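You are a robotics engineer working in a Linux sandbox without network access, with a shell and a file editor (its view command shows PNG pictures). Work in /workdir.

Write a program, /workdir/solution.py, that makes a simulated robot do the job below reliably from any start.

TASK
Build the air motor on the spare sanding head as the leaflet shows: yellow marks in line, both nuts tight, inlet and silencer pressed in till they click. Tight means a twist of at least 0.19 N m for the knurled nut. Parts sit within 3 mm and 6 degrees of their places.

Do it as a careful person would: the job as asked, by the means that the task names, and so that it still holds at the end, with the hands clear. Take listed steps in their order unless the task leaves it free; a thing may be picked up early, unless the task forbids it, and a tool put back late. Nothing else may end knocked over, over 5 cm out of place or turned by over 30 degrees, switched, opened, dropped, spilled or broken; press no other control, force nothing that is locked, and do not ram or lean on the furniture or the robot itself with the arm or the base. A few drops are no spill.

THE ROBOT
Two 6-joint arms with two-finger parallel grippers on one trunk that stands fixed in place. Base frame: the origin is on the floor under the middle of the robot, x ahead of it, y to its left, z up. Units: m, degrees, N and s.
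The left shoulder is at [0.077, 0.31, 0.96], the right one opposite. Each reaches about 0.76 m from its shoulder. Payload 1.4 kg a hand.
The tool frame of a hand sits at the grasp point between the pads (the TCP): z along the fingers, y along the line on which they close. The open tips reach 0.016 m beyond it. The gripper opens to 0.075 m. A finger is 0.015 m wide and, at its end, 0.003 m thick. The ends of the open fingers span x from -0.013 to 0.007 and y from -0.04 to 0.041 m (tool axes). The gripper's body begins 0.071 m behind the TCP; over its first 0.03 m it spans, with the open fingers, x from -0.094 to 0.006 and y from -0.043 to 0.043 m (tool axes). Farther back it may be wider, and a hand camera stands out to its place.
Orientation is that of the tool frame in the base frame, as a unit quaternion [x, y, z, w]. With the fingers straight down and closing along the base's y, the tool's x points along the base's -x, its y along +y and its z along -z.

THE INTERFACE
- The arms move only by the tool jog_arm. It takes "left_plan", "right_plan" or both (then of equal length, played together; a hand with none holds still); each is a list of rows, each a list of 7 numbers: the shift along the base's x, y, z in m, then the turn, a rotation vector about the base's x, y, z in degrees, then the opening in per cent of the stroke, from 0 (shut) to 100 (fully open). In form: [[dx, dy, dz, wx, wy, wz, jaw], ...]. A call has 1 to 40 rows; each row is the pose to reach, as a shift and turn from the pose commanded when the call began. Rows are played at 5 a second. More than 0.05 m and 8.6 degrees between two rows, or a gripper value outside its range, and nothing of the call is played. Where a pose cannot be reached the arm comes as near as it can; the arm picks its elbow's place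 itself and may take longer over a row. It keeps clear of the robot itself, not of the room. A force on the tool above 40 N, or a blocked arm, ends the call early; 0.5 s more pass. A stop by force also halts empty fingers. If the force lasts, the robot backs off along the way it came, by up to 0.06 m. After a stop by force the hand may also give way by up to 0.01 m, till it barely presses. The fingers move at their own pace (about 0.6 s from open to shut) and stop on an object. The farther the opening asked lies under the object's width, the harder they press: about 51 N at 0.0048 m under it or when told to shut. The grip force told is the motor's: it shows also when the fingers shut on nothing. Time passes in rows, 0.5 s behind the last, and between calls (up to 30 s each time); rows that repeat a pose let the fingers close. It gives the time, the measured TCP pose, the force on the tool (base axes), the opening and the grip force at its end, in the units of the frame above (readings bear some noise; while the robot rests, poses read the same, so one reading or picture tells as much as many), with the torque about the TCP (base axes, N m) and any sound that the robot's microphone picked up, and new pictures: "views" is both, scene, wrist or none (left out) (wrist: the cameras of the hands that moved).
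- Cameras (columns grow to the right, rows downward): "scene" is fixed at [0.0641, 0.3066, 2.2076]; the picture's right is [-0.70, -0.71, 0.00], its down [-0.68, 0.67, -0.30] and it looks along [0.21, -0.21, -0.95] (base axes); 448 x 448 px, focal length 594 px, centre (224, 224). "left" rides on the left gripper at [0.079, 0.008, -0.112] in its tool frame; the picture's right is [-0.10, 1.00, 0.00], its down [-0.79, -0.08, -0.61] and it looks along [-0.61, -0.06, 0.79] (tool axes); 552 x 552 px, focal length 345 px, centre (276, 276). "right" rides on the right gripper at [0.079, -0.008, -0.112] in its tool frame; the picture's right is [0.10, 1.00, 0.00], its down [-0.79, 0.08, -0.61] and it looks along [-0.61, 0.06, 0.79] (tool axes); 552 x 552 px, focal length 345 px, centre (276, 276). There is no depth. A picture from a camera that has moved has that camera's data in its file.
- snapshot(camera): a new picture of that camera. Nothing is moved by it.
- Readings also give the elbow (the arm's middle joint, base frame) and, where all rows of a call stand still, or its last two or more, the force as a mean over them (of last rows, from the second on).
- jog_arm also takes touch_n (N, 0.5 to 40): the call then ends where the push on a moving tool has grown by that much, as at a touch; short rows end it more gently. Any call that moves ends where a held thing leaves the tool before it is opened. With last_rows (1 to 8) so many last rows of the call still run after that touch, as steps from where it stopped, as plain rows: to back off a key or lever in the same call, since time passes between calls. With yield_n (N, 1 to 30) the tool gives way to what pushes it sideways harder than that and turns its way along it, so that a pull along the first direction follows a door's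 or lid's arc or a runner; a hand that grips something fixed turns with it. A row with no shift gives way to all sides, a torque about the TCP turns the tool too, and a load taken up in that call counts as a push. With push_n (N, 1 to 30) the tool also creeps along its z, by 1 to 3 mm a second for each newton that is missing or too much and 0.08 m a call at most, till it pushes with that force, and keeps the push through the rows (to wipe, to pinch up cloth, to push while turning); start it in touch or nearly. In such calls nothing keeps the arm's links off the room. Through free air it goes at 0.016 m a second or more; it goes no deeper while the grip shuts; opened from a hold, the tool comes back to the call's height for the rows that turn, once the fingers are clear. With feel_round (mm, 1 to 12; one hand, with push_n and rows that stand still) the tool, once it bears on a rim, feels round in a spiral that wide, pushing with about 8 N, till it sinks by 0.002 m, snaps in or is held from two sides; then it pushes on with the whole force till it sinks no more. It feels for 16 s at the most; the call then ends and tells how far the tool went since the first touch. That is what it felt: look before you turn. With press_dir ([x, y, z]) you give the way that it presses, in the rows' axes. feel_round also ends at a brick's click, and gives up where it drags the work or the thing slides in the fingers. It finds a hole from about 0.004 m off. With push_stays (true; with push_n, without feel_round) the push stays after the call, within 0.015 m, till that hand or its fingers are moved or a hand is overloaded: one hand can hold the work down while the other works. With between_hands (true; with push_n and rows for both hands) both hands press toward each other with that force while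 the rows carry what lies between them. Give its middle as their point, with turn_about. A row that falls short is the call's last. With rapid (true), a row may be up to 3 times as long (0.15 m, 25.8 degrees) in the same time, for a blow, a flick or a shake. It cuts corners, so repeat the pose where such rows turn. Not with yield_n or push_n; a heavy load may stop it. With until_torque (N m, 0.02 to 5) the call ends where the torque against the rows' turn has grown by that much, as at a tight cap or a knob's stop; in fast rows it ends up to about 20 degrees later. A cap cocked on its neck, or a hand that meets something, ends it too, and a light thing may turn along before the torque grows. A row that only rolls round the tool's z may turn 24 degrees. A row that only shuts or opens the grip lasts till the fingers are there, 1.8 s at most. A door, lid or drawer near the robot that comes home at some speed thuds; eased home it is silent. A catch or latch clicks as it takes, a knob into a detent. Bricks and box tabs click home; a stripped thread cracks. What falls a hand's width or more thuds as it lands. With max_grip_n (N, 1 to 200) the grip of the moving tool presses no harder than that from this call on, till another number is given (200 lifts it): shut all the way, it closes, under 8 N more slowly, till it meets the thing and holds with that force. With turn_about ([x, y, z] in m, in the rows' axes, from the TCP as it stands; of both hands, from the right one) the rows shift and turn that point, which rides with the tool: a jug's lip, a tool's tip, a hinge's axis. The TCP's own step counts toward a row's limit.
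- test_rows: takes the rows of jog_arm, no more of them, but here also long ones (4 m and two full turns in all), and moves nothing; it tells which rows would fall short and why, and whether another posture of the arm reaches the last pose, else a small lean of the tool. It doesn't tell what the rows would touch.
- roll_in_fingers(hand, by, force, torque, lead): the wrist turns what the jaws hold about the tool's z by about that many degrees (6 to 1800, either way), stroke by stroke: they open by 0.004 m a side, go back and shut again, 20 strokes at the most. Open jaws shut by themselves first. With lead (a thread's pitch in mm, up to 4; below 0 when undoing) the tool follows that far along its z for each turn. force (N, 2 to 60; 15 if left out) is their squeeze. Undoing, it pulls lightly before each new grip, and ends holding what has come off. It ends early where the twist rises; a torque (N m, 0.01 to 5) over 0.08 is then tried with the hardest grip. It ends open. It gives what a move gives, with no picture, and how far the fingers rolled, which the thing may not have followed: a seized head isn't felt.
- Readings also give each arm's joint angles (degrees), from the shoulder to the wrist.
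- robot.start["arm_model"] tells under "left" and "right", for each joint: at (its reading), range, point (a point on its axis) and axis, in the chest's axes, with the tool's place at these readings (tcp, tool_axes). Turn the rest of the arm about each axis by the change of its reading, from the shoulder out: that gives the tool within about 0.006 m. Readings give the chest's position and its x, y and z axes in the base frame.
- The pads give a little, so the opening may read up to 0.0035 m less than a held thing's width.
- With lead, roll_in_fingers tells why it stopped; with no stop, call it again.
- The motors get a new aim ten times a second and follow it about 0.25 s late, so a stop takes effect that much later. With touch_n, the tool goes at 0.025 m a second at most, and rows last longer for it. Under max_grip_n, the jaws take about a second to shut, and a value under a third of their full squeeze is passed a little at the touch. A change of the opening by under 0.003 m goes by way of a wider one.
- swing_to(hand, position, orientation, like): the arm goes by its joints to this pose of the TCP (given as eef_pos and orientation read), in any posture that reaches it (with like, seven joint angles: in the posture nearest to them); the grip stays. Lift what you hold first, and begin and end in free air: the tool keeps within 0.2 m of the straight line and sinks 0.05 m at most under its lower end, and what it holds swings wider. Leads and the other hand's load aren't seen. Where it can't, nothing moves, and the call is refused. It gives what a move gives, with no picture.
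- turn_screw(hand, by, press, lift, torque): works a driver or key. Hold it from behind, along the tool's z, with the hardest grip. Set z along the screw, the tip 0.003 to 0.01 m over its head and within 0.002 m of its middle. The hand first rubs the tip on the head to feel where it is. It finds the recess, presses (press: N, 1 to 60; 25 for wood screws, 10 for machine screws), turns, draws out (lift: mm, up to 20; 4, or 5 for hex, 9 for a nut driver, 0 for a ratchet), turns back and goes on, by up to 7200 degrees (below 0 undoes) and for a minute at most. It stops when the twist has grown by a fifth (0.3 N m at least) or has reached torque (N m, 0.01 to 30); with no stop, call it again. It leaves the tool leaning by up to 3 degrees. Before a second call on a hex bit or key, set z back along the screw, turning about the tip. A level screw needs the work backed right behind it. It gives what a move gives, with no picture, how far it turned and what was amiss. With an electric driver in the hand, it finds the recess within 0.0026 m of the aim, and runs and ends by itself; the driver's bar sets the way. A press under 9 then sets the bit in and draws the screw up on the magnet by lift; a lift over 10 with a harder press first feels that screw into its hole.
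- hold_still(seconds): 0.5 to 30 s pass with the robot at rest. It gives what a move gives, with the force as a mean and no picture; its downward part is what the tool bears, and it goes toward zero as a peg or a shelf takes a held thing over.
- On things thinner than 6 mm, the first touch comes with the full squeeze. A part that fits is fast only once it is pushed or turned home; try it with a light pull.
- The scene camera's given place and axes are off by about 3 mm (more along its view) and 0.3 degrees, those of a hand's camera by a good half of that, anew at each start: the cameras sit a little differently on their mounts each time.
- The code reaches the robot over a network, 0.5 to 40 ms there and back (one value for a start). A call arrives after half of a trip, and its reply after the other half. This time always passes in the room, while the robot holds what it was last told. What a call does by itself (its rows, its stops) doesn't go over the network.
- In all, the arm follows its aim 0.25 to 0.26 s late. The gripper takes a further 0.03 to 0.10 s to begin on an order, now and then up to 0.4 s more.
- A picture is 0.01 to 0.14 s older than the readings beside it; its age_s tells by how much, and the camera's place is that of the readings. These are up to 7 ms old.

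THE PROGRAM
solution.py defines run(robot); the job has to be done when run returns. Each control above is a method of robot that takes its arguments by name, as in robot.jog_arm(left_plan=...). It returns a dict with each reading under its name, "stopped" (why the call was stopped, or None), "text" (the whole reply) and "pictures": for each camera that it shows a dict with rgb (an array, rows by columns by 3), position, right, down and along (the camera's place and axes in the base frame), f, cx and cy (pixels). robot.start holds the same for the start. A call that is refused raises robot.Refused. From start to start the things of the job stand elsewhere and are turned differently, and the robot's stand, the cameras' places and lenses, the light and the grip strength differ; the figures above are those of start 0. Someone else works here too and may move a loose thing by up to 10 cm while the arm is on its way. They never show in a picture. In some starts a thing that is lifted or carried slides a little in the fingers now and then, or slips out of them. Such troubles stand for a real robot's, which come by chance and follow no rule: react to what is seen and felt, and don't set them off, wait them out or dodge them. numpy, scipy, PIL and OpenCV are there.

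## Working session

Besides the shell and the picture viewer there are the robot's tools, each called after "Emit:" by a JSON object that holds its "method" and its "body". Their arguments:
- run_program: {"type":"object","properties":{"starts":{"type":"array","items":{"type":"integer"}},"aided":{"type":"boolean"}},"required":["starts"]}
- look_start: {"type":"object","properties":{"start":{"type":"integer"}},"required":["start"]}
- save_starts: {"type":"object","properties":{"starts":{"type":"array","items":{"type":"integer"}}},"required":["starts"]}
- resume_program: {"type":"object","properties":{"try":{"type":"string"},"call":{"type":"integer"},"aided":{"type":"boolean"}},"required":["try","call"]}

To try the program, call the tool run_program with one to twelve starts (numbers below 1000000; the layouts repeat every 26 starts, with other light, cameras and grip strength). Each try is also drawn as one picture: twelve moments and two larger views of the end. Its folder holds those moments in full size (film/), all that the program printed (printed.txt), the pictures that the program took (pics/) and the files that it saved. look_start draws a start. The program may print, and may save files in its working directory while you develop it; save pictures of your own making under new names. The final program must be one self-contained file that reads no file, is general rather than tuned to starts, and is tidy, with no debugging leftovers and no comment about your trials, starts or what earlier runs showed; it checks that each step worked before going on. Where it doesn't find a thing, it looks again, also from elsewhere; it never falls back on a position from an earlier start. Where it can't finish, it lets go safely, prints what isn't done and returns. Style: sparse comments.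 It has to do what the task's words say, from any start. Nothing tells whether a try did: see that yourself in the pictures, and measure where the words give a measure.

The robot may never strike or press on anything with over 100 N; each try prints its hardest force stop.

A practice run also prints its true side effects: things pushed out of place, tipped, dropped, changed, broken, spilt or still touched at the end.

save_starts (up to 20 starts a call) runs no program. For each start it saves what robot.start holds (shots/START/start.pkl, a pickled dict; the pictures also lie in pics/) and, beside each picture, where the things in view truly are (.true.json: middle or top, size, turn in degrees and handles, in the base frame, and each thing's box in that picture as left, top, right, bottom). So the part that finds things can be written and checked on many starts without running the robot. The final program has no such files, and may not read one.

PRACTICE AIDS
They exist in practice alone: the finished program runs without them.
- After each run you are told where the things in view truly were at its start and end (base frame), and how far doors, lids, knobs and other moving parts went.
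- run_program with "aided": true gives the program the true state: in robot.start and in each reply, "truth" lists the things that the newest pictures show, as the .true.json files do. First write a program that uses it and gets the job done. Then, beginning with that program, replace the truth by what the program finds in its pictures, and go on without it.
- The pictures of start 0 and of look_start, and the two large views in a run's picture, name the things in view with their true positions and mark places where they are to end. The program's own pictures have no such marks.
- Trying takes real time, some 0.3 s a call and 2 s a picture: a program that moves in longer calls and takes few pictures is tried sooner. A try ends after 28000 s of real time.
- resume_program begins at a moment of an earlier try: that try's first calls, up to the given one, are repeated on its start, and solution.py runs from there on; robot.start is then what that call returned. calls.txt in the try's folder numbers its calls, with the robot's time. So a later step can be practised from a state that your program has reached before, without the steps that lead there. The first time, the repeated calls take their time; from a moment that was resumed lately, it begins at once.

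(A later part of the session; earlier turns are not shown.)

```bash
cd /workdir; wc -l src/*.py; ls runs | tail -30
```

```text
   175 src/a_geometry.py
   159 src/b_shapes.py
    82 src/c_parts.py
   180 src/d_vision.py
   283 src/e_arm.py
    84 src/f_head.py
   159 src/g_room.py
   193 src/gg_find.py
    91 src/h_survey.py
    72 src/i_locate.py
   139 src/j_grasps.py
   266 src/k_hands.py
   308 src/m_job.py
  2191 total
025_start0
026_start15
027_start15
028_start15
029_start15
030_start15
031_start27
031_start28
031_start30
031_start32
031_start34
031_start40
031_start43
031_start44
031_start47
031_start49
031_start50
031_start51
032_start52
032_start54
032_start57
032_start59
032_start60
032_start61
032_start62
032_start63
032_start64
032_start65
032_start67
032_start71
```

```bash
cd /workdir; cat src/m_job.py
```

```text
# ---------------------------------------------------------------- the leaflet's steps

THREAD_PITCH, NUT_TWIST = 1.25 * MM, 0.26


class Job(Bench):
    def survey(self):
        for arm in sorted(self.arms, key=lambda a: -abs(a.tool[1, 3])):
            arm.swing(posture(arm, *REST))
        left, right = self.arms
        views, self.head = calibrate_on_head(left, *rough_head(left), spread(60, 0, 0, 6))
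        views += calibrate_on_head(right, look_round(right), self.head, spread(0, 0, 0, 0))[0]
        self.things = [Thing("head", self.head, HEAD)]
        self.take_stock(views)

    def take_stock(self, views=()):
        """Finds all that is not yet on the motor; while something is missing, it looks from elsewhere as well."""
        fixed = [t for t in self.things if t.built or t.kind == "head"]
        for variant in range(len(LOOKOUT_CHANGES)):
            for arm in self.arms * (variant > 0 or not views):
                views = [*views, *look_round(arm, variant)]
                glide(arm, posture(arm, *REST))
            chart = Chart(views)
            for thing in fixed:
                chart.add(thing)
            missing = [kind for kind, (count, *_) in STOCK.items() if not chart.find(kind, count - len(self.built(kind)))]
            self.things, self.walls = chart.things, np.array([[0, -1, chart.grid[chart.table][:, 1].max() - 0.015]])
            keep_survey(self, views, missing)  #D
            if not missing:
                return

    def recover(self):
        """Draws the hands back after a mishap and, if they are empty, looks where everything is now."""
        for arm in sorted(self.arms, key=lambda a: -a.tool[2, 3]):
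            if arm.held and arm.width < (GRIPS[arm.held.kind].width - 5) * MM:
                arm.held = None
            arm.force = GRIPS[arm.held.kind].weight * UP if arm.held else np.zeros(3)
            if not arm.held and arm.width > arm.opening + 2 * MM:
                arm.grip(arm.width + 2 * RELEASE)
            low = self.at(0, 0, STUD_TOP + 45)[2, 3] - apply(arm.tool, FINGERTIP)[2]
            if low > 0:
                arm.go(shift(z=low if flat_distance(arm.tool, self.head) < 0.07 else min(low, 0.06)) @ arm.tool, 0.01)
            self.park(arm)
        if not any(arm.held for arm in self.arms):
            self.take_stock()

    def attempt(self, step):
        for last in (False, False, False, True):
            try:
                return step()
            except Failure as trouble:
                log('TROUBLE', trouble, level=-1); dump_state()  #D
                if last:
                    raise
                self.recover()

    def at(self, x, y, z):
        return self.head @ shift(x * MM, y * MM, z * MM)

    def built(self, kind):
        return [t for t in self.things if t.kind == kind and t.built]

    def free_spots(self, part):
        """Places on the table where the part can be put down, the handiest first."""
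        tree = cKDTree(np.vstack([t.cloud[:, :2] for t in self.things if t is not part]))
        front = max(self.head[0, 3] - 0.215 + part.shape.reach, 0.25)
        grid = np.array(list(itertools.product(np.arange(front, 0.58, 0.02), np.arange(-0.42, 0.43, 0.02))))
        room = tree.query(grid)[0] - part.shape.reach
        merit = np.minimum(room, 0.06) - 0.06 * norm(grid - part.pose[:2, 3]) - 0.1 * np.abs(grid[:, 0] - 0.42)
        spots = []
        for k in np.argsort(-merit):
            if room[k] > 0.012 and all(norm(grid[k] - spot) > 0.09 for spot in spots):
                spots.append(grid[k])
        return [shift(*spot, TABLE_Z) for spot in spots]

    def plan_detour(self, part, spaces, scored, floor):
        """A grasp and a place on the table from which the part can be taken better."""
        best = Grasp(floor, None, None, 0), None
        picks = [(best_pick(space, part.kind, part.pose, hold), liking, space, hold) for space in spaces for hold, liking in holds(part.kind)]
        picks = sorted((p for p in picks if p[0].score > 0), key=lambda p: -p[0].score * p[1])[:24]
        for spot, yaw in itertools.product(self.free_spots(part)[:8], range(0, GRIPS[part.kind].symmetry or 1, 45)):
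            place, there = Place(part.kind, spot @ rot_z(yaw * DEG), 15), Grasp(0.0, None, None, 0)
            for grasp, liking, space, hold in picks:
                if liking * both(grasp.score, 1.8) > max(there.score, best[0].score / 1.2):
                    score = liking * both(grasp.score, place.best(space, hold)[0])
                    there = max(there, grasp._replace(score=score), key=lambda g: g.score)
            if both(there.score, 2) > best[0].score:
                score = both(there.score, direct_grasp(part.kind, place.pose, scored).score)
                if score > best[0].score:
                    best = there._replace(score=score), place
            if picks and best[0].score > min(1.4, picks[0][0].score):
                break
        return best

    def put_down(self, arm, place):
        part, hold = arm.held, inv(arm.in_hand)
        seat = place.best(self.space(arm), hold, 5)[1]
        if seat is None:
            raise Failure(f"the {part.kind} cannot be put down as it is held")
        self.travel(arm, arm.reach(shift(z=0.04) @ seat @ hold))
        arm.go(shift(z=-6 * MM) @ seat @ hold, 0.006)
        self.let_go(arm, arm.in_hand, 0.05)
        part.pose = shift(*part.pose[:2, 3], TABLE_Z) @ rot_z(yaw_of(part.pose))
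        self.relocate(arm, part, 14 * MM)
        self.park(arm)

    def unload(self, arm):
        """Puts what the hand holds on a free spot of the table."""
        part, space = arm.held, self.space(arm)
        places = [Place(part.kind, spot @ rot_z(yaw * DEG), 15) for spot in self.free_spots(part)[:8]
                  for yaw in range(0, GRIPS[part.kind].symmetry or 1, 30)]
        self.put_down(arm, max(places, key=lambda place: min(place.best(space, inv(arm.in_hand))[0], 1.4)))

    def riders(self, part):
        """The loose things that rest on a part or lean on it."""
        return [t for t in self.things if t.kind in GRIPS and not t.built and t.middle[2] > part.middle[2] + 3 * MM
                and part.shape.distance(apply(inv(part.pose), t.cloud - 5 * MM * UP)).min() < -1.5 * MM]

    def set_aside(self, part):
        spaces = [self.space(arm, [part]) for arm in self.arms]
        grasp, stop = self.plan_detour(part, spaces, place_scores(spaces, Place(part.kind, self.at(0, 0, STUD_TOP + 20))), 0.0)
        if not stop:
            raise Failure(f"the {part.kind} cannot be moved out of the way")
        log('ASIDE', part.kind, part.pose[:3, 3].round(3), stop.pose[:2, 3].round(2), grasp.arm.hand, round(grasp.score, 2), level=0)  #D
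        self.pick(part, grasp)
        self.put_down(grasp.arm, stop)

    def fetch(self, place):
        """Takes up a part so that it can go to the place."""
        kind, options = place.kind, []
        for arm in self.arms:
            if arm.held and arm.held.kind == kind and place.best(self.space(arm), inv(arm.in_hand), 5)[0] > 0:
                return arm
            if arm.held:
                self.unload(arm)
        scored = place_scores([self.space(arm) for arm in self.arms], place)
        for part in self.things:
            if part.kind == kind and not part.built:
                riders = self.riders(part)
                spaces = {arm: self.space(arm, [part] + riders) for arm in self.arms}
                ranked = [(score, spaces[space.arm], hold) for score, space, hold in scored]
                options.append((direct_grasp(kind, part.pose, ranked), part, riders, list(spaces.values()), ranked))
        if not options:
            raise Lost(f"no {kind} is to be seen")
        if not scored:
            raise Failure(f"no hand reaches the place of the {kind}")
        grasp, part, riders, spaces, ranked = max(options, key=lambda o: o[0].score * (0.5 if o[2] else 1))
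        if riders:
            self.set_aside(riders[0])
            return self.fetch(place)
        if grasp.score < min(WORKABLE if kind in TIPPY else GOOD, 0.8 * scored[0][0]):
            first, stop = self.plan_detour(part, spaces, ranked, 1.25 * grasp.score)
            if stop:
                log('DETOUR', kind, part.pose[:3, 3].round(3), stop.pose[:2, 3].round(2), first.arm.hand, round(first.score, 2), level=0)  #D
                self.pick(part, first)
                self.put_down(first.arm, stop)
                grasp = direct_grasp(kind, part.pose, ranked)
        if not grasp.arm:
            raise Failure(f"no grasp takes the {kind} to its place")
        log('FETCH', part.kind, part.pose[:3, 3].round(3), grasp.arm.hand, round(grasp.score, 2), 'pitch', round(np.arcsin(-grasp.tool[2, 0]) / DEG), level=0)  #D
        self.pick(part, grasp)
        return grasp.arm

    def insert(self, place):
        """Fetches a part and leads it into its place, without letting go."""
        arm = self.fetch(place)
        part, hold, space = arm.held, inv(arm.in_hand), self.space(arm)
        _, seat, drop = place.best(space, hold, 5)
        if seat is None:
            raise Failure(f"the {part.kind} cannot be put in as it is held")
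        entry = shift(z=place.entry) @ seat
        postures = [arm.reach(shift(z=z) @ seat @ hold) for z in (place.entry + 3 * MM, drop, place.entry + 0.04)]
        self.watch(arm, entry[:3, 3], postures, part)
        clear = max(place.entry + 0.02, self.at(0, 0, STUD_TOP + 14)[2, 3] - seat[2, 3])
        self.travel(arm, arm.reach(shift(z=clear) @ seat @ hold))
        arm.land(shift(z=9 * MM) @ entry @ hold)
        carried, entry = self.engage(arm, entry, np.interp(place.entry - drop, (3 * MM, 7 * MM), (0.8 * MM, 3.8 * MM)), place.mate)
        seat = shift(z=-place.entry) @ entry
        if part.kind == "rotor":
            seat[:3, 3] = place.pose[:3, 3]
        self.slide(arm, carried, shift(z=drop) @ seat)
        return arm, carried, seat

    def leave(self, arm, carried):
        part = arm.held
        top = max(self.at(0, 0, STUD_TOP)[2, 3], (arm.tool @ carried)[2, 3] + part.shape.height)
        self.let_go(arm, carried, top + 0.015 - apply(arm.tool, FINGERTIP)[2])
        part.built = True
        return part

    def stack(self, kind, y, z, entry, drops, mate=None):
        place = Place(kind, self.at(0, y, z), entry, drops, mate and self.built(mate)[0])
        arm, carried, seat = self.insert(place)
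        return self.leave(arm, carried), place.pose @ rot_z(yaw_of(inv(self.head) @ seat)), place.entry

    def vane(self):
        """Puts a vane into the slot across from the vane block, and with it turns the rotor on to the next slot."""
        rotor = self.built("rotor")[0]
        side = -1 if any(t.kind == "block" and t.pose[1, 3] < self.head[1, 3] for t in self.things) else 1
        self.built("shaft")[0].pose = shift(*rotor.pose[:2, 3], self.at(0, 0, 58)[2, 3])
        slots = [upright(rotor.pose) @ rot_z(72 * k * DEG) for k in range(5)]
        slots = [s for s in slots if all(flat_distance(s @ shift(15 * MM), vane.pose) > 9 * MM for vane in self.built("vane"))]
        slot = min(slots, key=lambda s: abs(wrap(yaw_of(s) + side * 114 * DEG)))
        angle = wrap(-side * 160 * DEG - yaw_of(slot)) if len(slots) > 1 else 0.0
        turns = [slot @ rot_z(a) @ inv(slot) for a in np.linspace(0, angle, 2 + int(abs(angle) / (4 * DEG)))]
        play = 3.1 + 2.1 * np.cos(yaw_of(inv(self.head) @ slot))
        place = Place("vane", slot @ shift((14.3 + min(play / 2, 1.3)) * MM), 30, (23, 25), rotor, turns[::-8])
        arm, carried, seat = self.insert(place)
        log('  turn rotor', round(yaw_of(slot) / DEG), round(angle / DEG))  #D
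        arm.follow([arm.reach(shift(z=place.drops[0]) @ move @ seat @ inv(carried)) for move in turns])
        for thing in [rotor] + self.built("vane"):
            thing.pose = turns[-1] @ thing.pose
        return self.leave(arm, carried), turns[-1] @ seat, place.entry

    def tighten(self, y):
        """Runs a nut down stroke by stroke; near its seat the strokes go in short pieces, till the twist is there."""
        seat, opening = self.at(0, y, 138), 34 * MM
        nut = min(self.built("nut"), key=lambda t: flat_distance(t.pose, seat))
        arm, hold, last, first = best_sweep([self.space(a, [nut]) for a in self.arms], seat[:3, 3], opening)
        if first - last < 20 * DEG:
            raise Failure("no hand has room to turn the nut")
        height = nut.pose[2, 3] - seat[2, 3]

        def tool(angle, rise=0.0):
            return shift(*seat[:3, 3]) @ shift(z=max(height, 0) + rise) @ rot_z(angle) @ hold

        def arc(a, b):
            return np.linspace(a, b, 2 + int(abs(a - b) / (7.5 * DEG)))[1:]

        self.watch(arm, seat[:3, 3], [arm.reach(tool(a, z)) for a in np.r_[0, np.linspace(first, last, 9)] for z in (0, 0.035)], nut)
        self.travel(arm, arm.reach(tool(0, 0.035)), opening)
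        arm.land(tool(0), 0.025)
        angle, idle, squeeze, near = 0.0, [0.06], 34, False
        for stroke in range(70):
            near = near or height < 0.8 * MM
            begin, end = np.clip((first, last), -35 * DEG, 35 * DEG) if near else (first, last)
            arm.follow([arm.reach(tool(a)) for a in arc(angle, begin)], ease=True)
            if stroke % 4 == 3:
                self.inspect(nut, seat, 0.012)
                height = nut.pose[2, 3] - seat[2, 3]
                near = near and height < 1.5 * MM
            arm.grip(0, squeeze if near else 20)
            arm.force, arm.force_point = -3 * UP * (height > 6.5 * MM), FINGERTIP
            angles, twists = arc(begin, end), []
            for piece in np.array_split(angles, max(len(angles) // 2, 1) if near else 1):
                arm.follow([arm.reach(tool(a)) for a in piece])
                angle = piece[-1]
                twists.append(arm.twist(seat[:3, 3]) - np.median(idle))
                if twists[-1] > NUT_TWIST or arm.width < 0.02 or np.sum(np.greater(twists, NUT_TWIST / 2)) > 2:
                    break
            log('  stroke', stroke, round(height / MM, 1), round((begin - angle) / DEG), np.round(twists, 2), round(np.median(idle), 2), squeeze * near, arm.width)  #D
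            tight, resisted = near and twists[-1] > NUT_TWIST, max(twists) > NUT_TWIST / 2 or arm.width < 0.02
            arm.force = np.zeros(3)
            arm.relax()
            arm.grip(opening)
            if tight:
                arm.go(tool(angle, 0.035))
                self.inspect(nut, seat, 0.012)
                if nut.pose[2, 3] - seat[2, 3] > 1.5 * MM:
                    raise Failure("the nut binds above its seat")
                return
            if resisted:
                near, squeeze = True, min(squeeze + 8 * near, 60)
            else:
                height -= (begin - angle) / (2 * np.pi) * THREAD_PITCH
                idle += [twists[-1] + np.median(idle)] * (not near)
        raise Failure("the nut does not get tight")

    def fitting(self, kind, x):
        cover = self.built("cover")[0]
        for arm in self.arms:
            arm.heard.clear()
        arm, carried, seat = self.insert(Place(kind, upright(cover.pose) @ shift(x * MM, 0, 15 * MM), 12, (0,), cover))
        goal = seat @ inv(carried)
        for push in (8, 16, 24):
            if not any("snap" in sound or "click" in sound for sound in arm.heard):
                log('  push', push)  #D
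                arm.force, arm.force_point = -push * UP, carried[:3, 3]
                arm.go(goal)
        clicked = any("snap" in sound or "click" in sound for sound in arm.heard)
        part = self.leave(arm, carried)
        return None if clicked else (part, seat @ shift(z=2 * MM), 0.012)

    def carry_out(self, step):
        """Does a step. If it gives back a part and its seat, that is checked, and the step is done again if the part is gone."""
        for _ in range(3):
            placed = self.attempt(step)
            if not placed or self.attempt(functools.partial(self.settle, *placed)):
                return
            log('TROUBLE', placed[0].kind, 'gone', level=-1)  #D
            self.things.remove(placed[0])
            self.recover()
        raise Failure("the part does not stay in its place")

    def steps(self):
        return ([lambda: self.stack("bearing", 0, 62, 8, (5,)),
                 lambda: self.stack("shaft", 0, 58, 12, (1,)),
                 lambda: self.stack("plate", 0, 70, 81, (1, 10, 20)),
                 lambda: self.stack("rotor", 0, 80, 48, (1, 8), "shaft"),
                 lambda: self.stack("cylinder", 0, 80, 71, (1, 8))] + [self.vane] * 5 +
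                [lambda: self.stack("plate", 0, 110, 41, (1,)),
                 lambda: self.stack("bearing", 0, 120, 8, (1,), "shaft"),
                 lambda: self.stack("cover", 0, 120, 31, (1,)),
                 lambda: self.stack("washer", 36, 136, 15, (4,)),
                 lambda: self.stack("washer", -36, 136, 15, (4,)),
                 lambda: self.stack("nut", 36, 145.5, 5.5, (0,)), lambda: self.tighten(36),
                 lambda: self.stack("nut", -36, 145.5, 5.5, (0,)), lambda: self.tighten(-36),
                 lambda: self.fitting("inlet", -16), lambda: self.fitting("silencer", 16)])
```

```bash
cd /workdir; cat src/k_hands.py
```

```text
# ---------------------------------------------------------------- handling parts

class Bench:
    """The two arms and all that stands on the table."""

    def __init__(self, robot):
        self.arms = [Arm(robot, hand) for hand in SIDE]
        self.arms[0].other, self.arms[1].other = self.arms[::-1]
        self.things, self.walls, self.head = [], np.zeros((0, 3)), None

    def space(self, arm, without=(), postures=()):
        away = [a.held for a in self.arms] + list(without)
        return Space(arm, [t for t in self.things if t not in away], self.walls, postures or [posture(arm.other, *REST)])

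    def travel(self, arm, q, opening=None, without=()):
        """Goes to a posture; the other arm makes room if it has to."""
        other = arm.other
        arm.opening = arm.opening if opening is None else opening
        width = max(arm.opening, arm.width)
        for last_try in (False, True):
            space = self.space(arm, without, [other.q])
            try:
                if not last_try and space.clearance(q, width) < min(1, self.space(arm, without).clearance(q, width)):
                    raise Failure("the other arm is in the way")
                stops = space.route(arm.q, q, width, 1.5 if last_try else 0.3)
                break
            except Failure:
                if last_try:
                    raise
                self.park(other)
        self.run_through(arm, stops)

    def run_through(self, arm, stops):
        path = [q for a, b in zip(stops, stops[1:]) for q in arm.joint_path(a, b, 0.03 if arm.held else 0.04)]
        path.insert(-1, 0.7 * path[-1] + 0.3 * ([stops[0]] + path)[-2])
        arm.trim = np.zeros(3)
        if not arm.follow(path, ease=True) or np.abs(arm.q - stops[-1]).max() > 8 * DEG:
            raise Failure(f"the {arm.hand} arm stopped on its way")

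    def park(self, arm):
        rest = posture(arm, *REST)
        if np.abs(arm.q - rest).max() > 5 * DEG:
            self.run_through(arm, self.space(arm, postures=[arm.other.q]).route(arm.q, rest, arm.width, 1.5))

    def look(self, arm, subject):
        """A picture that knows what may hide the subject."""
        view, other = arm.view(), arm.other
        view.screens = screens(view, subject, self.things) + [(hand_shape(other.width), other.tool)]
        return view

    def relocate(self, arm, part, radius):
        """Corrects the pose of a part at rest from a new picture; a hidden part goes by its holder, or stays as it was."""
        view, holder = self.look(arm, part), self.holder(part)
        if holder:
            fit = fit_resting([view], holder, radius)
            holder = holder if fit.support > 0.4 else None
        if holder:
            for thing in [t for t in self.things if self.holder(t) is holder] + [holder]:
                thing.pose = fit.pose @ inv(holder.pose) @ thing.pose
        fit = fit_resting([view], part, radius, bool(holder))
        log('  relocate', part.kind, (gap(fit.pose, part.pose) / U).round(1), round(fit.support, 2), fit.count, keep=([view], part, fit.pose), level=2)  #D
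        if fit.count >= 10 and fit.support > 0.45:
            part.pose = fit.pose
        elif fit.count >= 20 and not (holder and fit.support > 0.1):
            raise Lost(f"the {part.kind} is not where it was")

    def holder(self, part):
        """The block or board that a part rests on, if any."""
        for thing in self.things:
            if thing.kind in ("block", "board") and thing is not part and part.pose[2, 3] > thing.pose[2, 3] + 3 * MM:
                if thing.shape.distance(apply(inv(thing.pose), [part.pose[:3, 3]]))[0] < 4 * MM:
                    return thing
        return None

    def pick(self, part, grasp):
        arm, grip, hold = grasp.arm, GRIPS[part.kind], inv(part.pose) @ grasp.tool
        rise = max(0.035, part.cloud[:, 2].max() + 0.02 - apply(grasp.tool, FINGERTIP)[2])
        self.travel(arm, arm.reach(shift(z=rise) @ grasp.tool), grasp.opening)
        self.relocate(arm, part, 14 * MM)
        thin = np.ptp(part.cloud[:, 2]) < 0.012
        arm.land(shift(z=2 * MM * thin) @ part.pose @ hold, rise - 0.01)
        for attempt in range(6):
            if attempt < 2:
                self.relocate(arm, part, 4 * MM)
            miss = apply(part.pose @ hold, FINGERTIP) - apply(arm.tool, FINGERTIP)
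            log('  pick miss', (miss / MM).round(1), (gap(part.pose @ hold, arm.tool)[3:] / DEG).round(1))  #D
            if attempt == 5 or max(norm(miss[:2]) / 1.7, abs(miss[2]) / (0.7 if thin else 1.5)) < (1 + 0.25 * attempt) * MM:
                break
            arm.land(part.pose @ hold)
        arm.grip(0, grip.squeeze)
        log('  width', round(arm.width / MM, 1), arm.reply[arm.hand + '_finger_force'])  #D
        if abs(arm.width / MM + 1.2 - grip.width) > 3.2:
            arm.grip(grasp.opening)
            arm.go(shift(z=rise) @ arm.tool)
            raise Lost(f"the fingers missed the {part.kind}")
        arm.in_hand = inv(arm.tool) @ part.pose
        arm.in_hand[1, 3] = inv(hold)[1, 3]
        arm.held, arm.force, arm.force_point = part, grip.weight * UP, apply(inv(arm.tool), part.middle)
        arm.go(shift(z=0.04) @ arm.tool, 0.01)

    def watch(self, arm, point, postures, part):
        """Brings the other hand's camera to where it sees the point from the side while the arm works there."""
        eye = arm.other
        space, tool = self.space(eye, [part], postures), arm.forward(postures[0])
        sight = unit(point - apply(tool, arm.mount[:3, 3]))
        screens = [(hand_shape(GRIPS[part.kind].width * MM), inv(tool)), (STUDS, inv(self.head))]
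        screens += [(t.shape, inv(t.pose)) for t in self.things if t.built and t.cloud[:, 2].max() > point[2] + 4 * MM]

        def merit(camera):
            ray, distance = unit(point - camera[:3, 3]), norm(point - camera[:3, 3])
            across = unit(np.cross(UP, ray))
            probes = point + MM * np.array([a * across + z * UP for a in (-10, -5, 0, 5, 10) for z in (2, 9, 16)])
            hidden = np.any([shape.hides(apply(into, camera[:3, 3]), apply(into, probes), 0) for shape, into in screens], axis=0)
            backed = STUDS.hides(apply(inv(self.head), point + ray), apply(inv(self.head), probes), 0)
            return (1.5 * min(norm(np.cross(ray, sight)), 0.85) - 1.5 * hidden.mean() - 0.4 * backed.mean()
                    - 0.9 * abs(ray[2] + 0.6) - 3 * distance - 2 * norm(ray - camera[:3, 2]) ** 2)

        found, towards = [], heading(eye, point)
        for yaw, pitch, distance, aim in itertools.product(range(-60, 61, 12), (-8, 4, 14, 24, 34), (0.21, 0.24, 0.28, 0.33), (0, 0.2)):
            R = tool_turn(towards + yaw * DEG, pitch * DEG)
            T = shift(*(point - apply(R @ eye.mount, distance * np.array([0, -aim, 1])))) @ R
            q = eye.inverse(T)
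            if eye.margin(q) > 0:
                found.append((merit(T @ eye.mount), q))
        found.append((merit(eye.tool @ eye.mount) + (0.12 if eye.opening == FULL_OPENING else -9), eye.q))
        for _, q in sorted(found, key=lambda f: -f[0]):
            if space.clearance(q, FULL_OPENING) > 2:
                if np.abs(q - eye.q).max() > 0:
                    self.travel(eye, q, FULL_OPENING)
                return

    def views_of_head(self, subject, arms=None):
        """Pictures from both hands, their cameras placed by what they see of the head."""
        views = []
        for arm in arms or self.arms:
            view = self.look(arm, subject)
            screens = view.screens
            view.screens = [s for s in screens if s[0] is not HEAD] + [(subject.shape, subject.pose)]
            place_camera(view, self.head, [(t.shape, t.pose) for t in self.things if t.built and t is not subject])
            view.screens = screens
            views.append(view)
        return views

    def locate_held(self, arm, loose, mate=None):
        """Measures where the held part and its mate are."""
        part = arm.held
        part.pose = arm.tool @ arm.in_hand
        views = self.views_of_head(part)
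        own = views[self.arms.index(arm)]
        hidden = part.kind == "washer"
        fit = fit_held(views, part.shape, own, arm.in_hand, loose and not hidden)
        if not (loose or hidden) and (fit.support < 0.75 or fit.surprise > 1.5):
            fit = max(fit, fit_held(views, part.shape, own, arm.in_hand, True), key=lambda f: f.support)
        log('  held', (gap(inv(own.tool) @ fit.pose, arm.in_hand) / U).round(1), round(fit.support, 2), fit.count, keep=(views, part, fit.pose), level=2)  #D
        if fit.support < 0.35:
            raise Lost(f"the {part.kind} is not seen in the fingers")
        part.pose, arm.in_hand = fit.pose, inv(own.tool) @ fit.pose
        if mate:
            for view in views:
                view.screens = [s for s in view.screens if s[1] is not mate.pose] + [(part.shape, part.pose)]
            refit_mate(views, mate)
        return inv(arm.tool) @ fit.pose

    def engage(self, arm, goal, depth, mate):
        """Lines the held part up over the goal, where it first meets its counterpart, and rubs it in."""
        part = arm.held
        on_mate = inv(mate.pose) @ goal if mate else None
        if mate and mate.kind == "shaft":
            on_mate[:2, 3] = 0
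        for attempt in range(12):
            carried = self.locate_held(arm, attempt == 0, mate)
            if mate:
                goal = upright(mate.pose @ on_mate)
            if not GRIPS[part.kind].symmetry:
                goal = goal @ rot_z(yaw_of(inv(goal) @ part.pose))
            miss = gap(goal, part.pose)
            log(' engage', (miss / U).round(1))  #D
            if miss[2] > depth and norm(miss[:2]) < min(1.5 * MM + 1.2 * miss[2], 8 * MM):
                return carried, goal
            if attempt or norm(miss[3:]) > 1.5 * DEG or norm(miss[:2]) > 4 * MM:
                arm.land(shift(z=5 * MM) @ goal @ inv(carried))
            if attempt < 11:
                push = 1.3 if part.kind == "bearing" else 2.5
                arm.rub(goal @ inv(carried), (3.5, 4.5, 6, 5, 7.5)[attempt % 5] * MM, push, (-1) ** attempt)
        raise Failure(f"the {part.kind} did not go in")

    def slide(self, arm, carried, goal):
        """Leads the engaged part straight down to the goal. Returns how far it stays short of it."""
        part = arm.held
        if not GRIPS[part.kind].symmetry:
            goal = goal @ rot_z(yaw_of(inv(goal) @ part.pose))
        stalls = 0
        while True:
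            height = (arm.tool @ carried)[2, 3] - goal[2, 3]
            if height < 2 * MM or stalls > 1:
                return height
            aim = max(height - 0.022, 0)
            start, end = (shift(z=z) @ goal @ inv(carried) for z in (height, aim))
            arm.follow(arm.line_path(start, end, 0.005))
            if (arm.tool @ carried)[2, 3] - goal[2, 3] > aim + 3 * MM:
                arm.shake()
            log('  slide', (gap(arm.tool @ carried, goal) / U).round(1), round(aim / MM))  #D
            stalls += (arm.tool @ carried)[2, 3] - goal[2, 3] > height - 2 * MM

    def let_go(self, arm, carried, rise):
        """Eases the arm, opens the fingers and draws them straight up."""
        part = arm.held
        arm.force = np.zeros(3)
        arm.relax()
        part.pose = arm.tool @ carried
        space, width = self.space(arm), GRIPS[part.kind].width * MM
        plays = [play for play in (10 * MM, 6 * MM) if space.clearance(arm.q, width + play, footing=True) > 0.9]
        arm.grip(width + max(plays + [RELEASE]))
        arm.held = None
        arm.go(shift(z=rise) @ arm.tool, 0.015)

    def inspect(self, part, seat, highest, arms=None):
        """Measures how a part that was let go lies over its seat: shift and turn."""
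        views = self.views_of_head(part, arms)
        for view in views:
            view.screens = [(shape, shift(z=-1.2 * MM) @ T) for shape, T in view.screens]
        fit = fit_seated(views, part, seat, highest)
        log('  inspect', (gap(fit.pose, seat) / U).round(1), round(fit.support, 2), fit.count, keep=(views, part, fit.pose))  #D
        part.pose = fit.pose
        return fit

    def press(self, part, depth):
        """Bears on the high side of a part with shut fingers."""
        spots = PRESS_RADII.get(part.kind, 0) * MM * np.array([[np.cos(a), np.sin(a), 0] for a in np.arange(12) * np.pi / 6])
        spots[:, 2] = [max(p.z1 for p in part.shape.solids if p.flat_gap(apply(p.into, spot)) < 0) for spot in spots]
        spots = np.unique(apply(part.pose, spots), axis=0)
        spots = spots[spots[:, 2] > spots[:, 2].max() - max(0.4 * MM, 0.2 * np.ptp(spots[:, 2]))]
        spaces = [self.space(arm, [part]) for arm in self.arms]
        touch, spot = max(((best_touch(spaces, [s + 0.02 * UP, s - min(depth, 6 * MM) * UP]), s) for s in spots), key=lambda t: t[0].score)
        arm = touch.arm
        if not arm:
            raise Failure(f"no hand can press the {part.kind} down")
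        log('  PRESS', part.kind, arm.hand, round(touch.score, 2), round(depth / MM, 1), level=0)  #D
        on = shift(*spot) @ touch.tool
        above = shift(z=max(0.03, self.at(0, 0, STUD_TOP + 15)[2, 3] - spot[2])) @ on
        self.watch(arm, spot, [arm.reach(on), arm.reach(above)], part)
        self.travel(arm, arm.reach(above), MM)
        arm.land(shift(z=5 * MM) @ on, above[2, 3] - on[2, 3] - 0.015)
        arm.force_point = FINGERTIP
        arm.rub(shift(z=-min(depth, 4 * MM)) @ on, 3 * MM, 2.5)
        arm.go(above)

    def settle(self, part, seat, highest):
        """Makes sure that a part that was let go lies on its seat, and presses it there if it hangs.

        Returns False if the part is not there at all.
        """
        for attempt in range(6):
            seen = self.inspect(part, seat, highest).support > 0.4
            for arm in self.arms:
                if not seen:
                    self.park(arm)
                    self.watch(arm, apply(seat, part.shape.height * UP), [arm.q], part)
                    seen = self.inspect(part, seat, highest, [arm.other]).support > 0.35
            if not seen:
                return False
            height, slack = part.pose[2, 3] - seat[2, 3], (1.7 + 0.25 * attempt) * MM
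            if height < slack and tilt_of(part.pose) * part.shape.reach < slack:
                return True
            self.press(part, max(height, 0))
        raise Failure(f"the {part.kind} does not go down to its seat")
```

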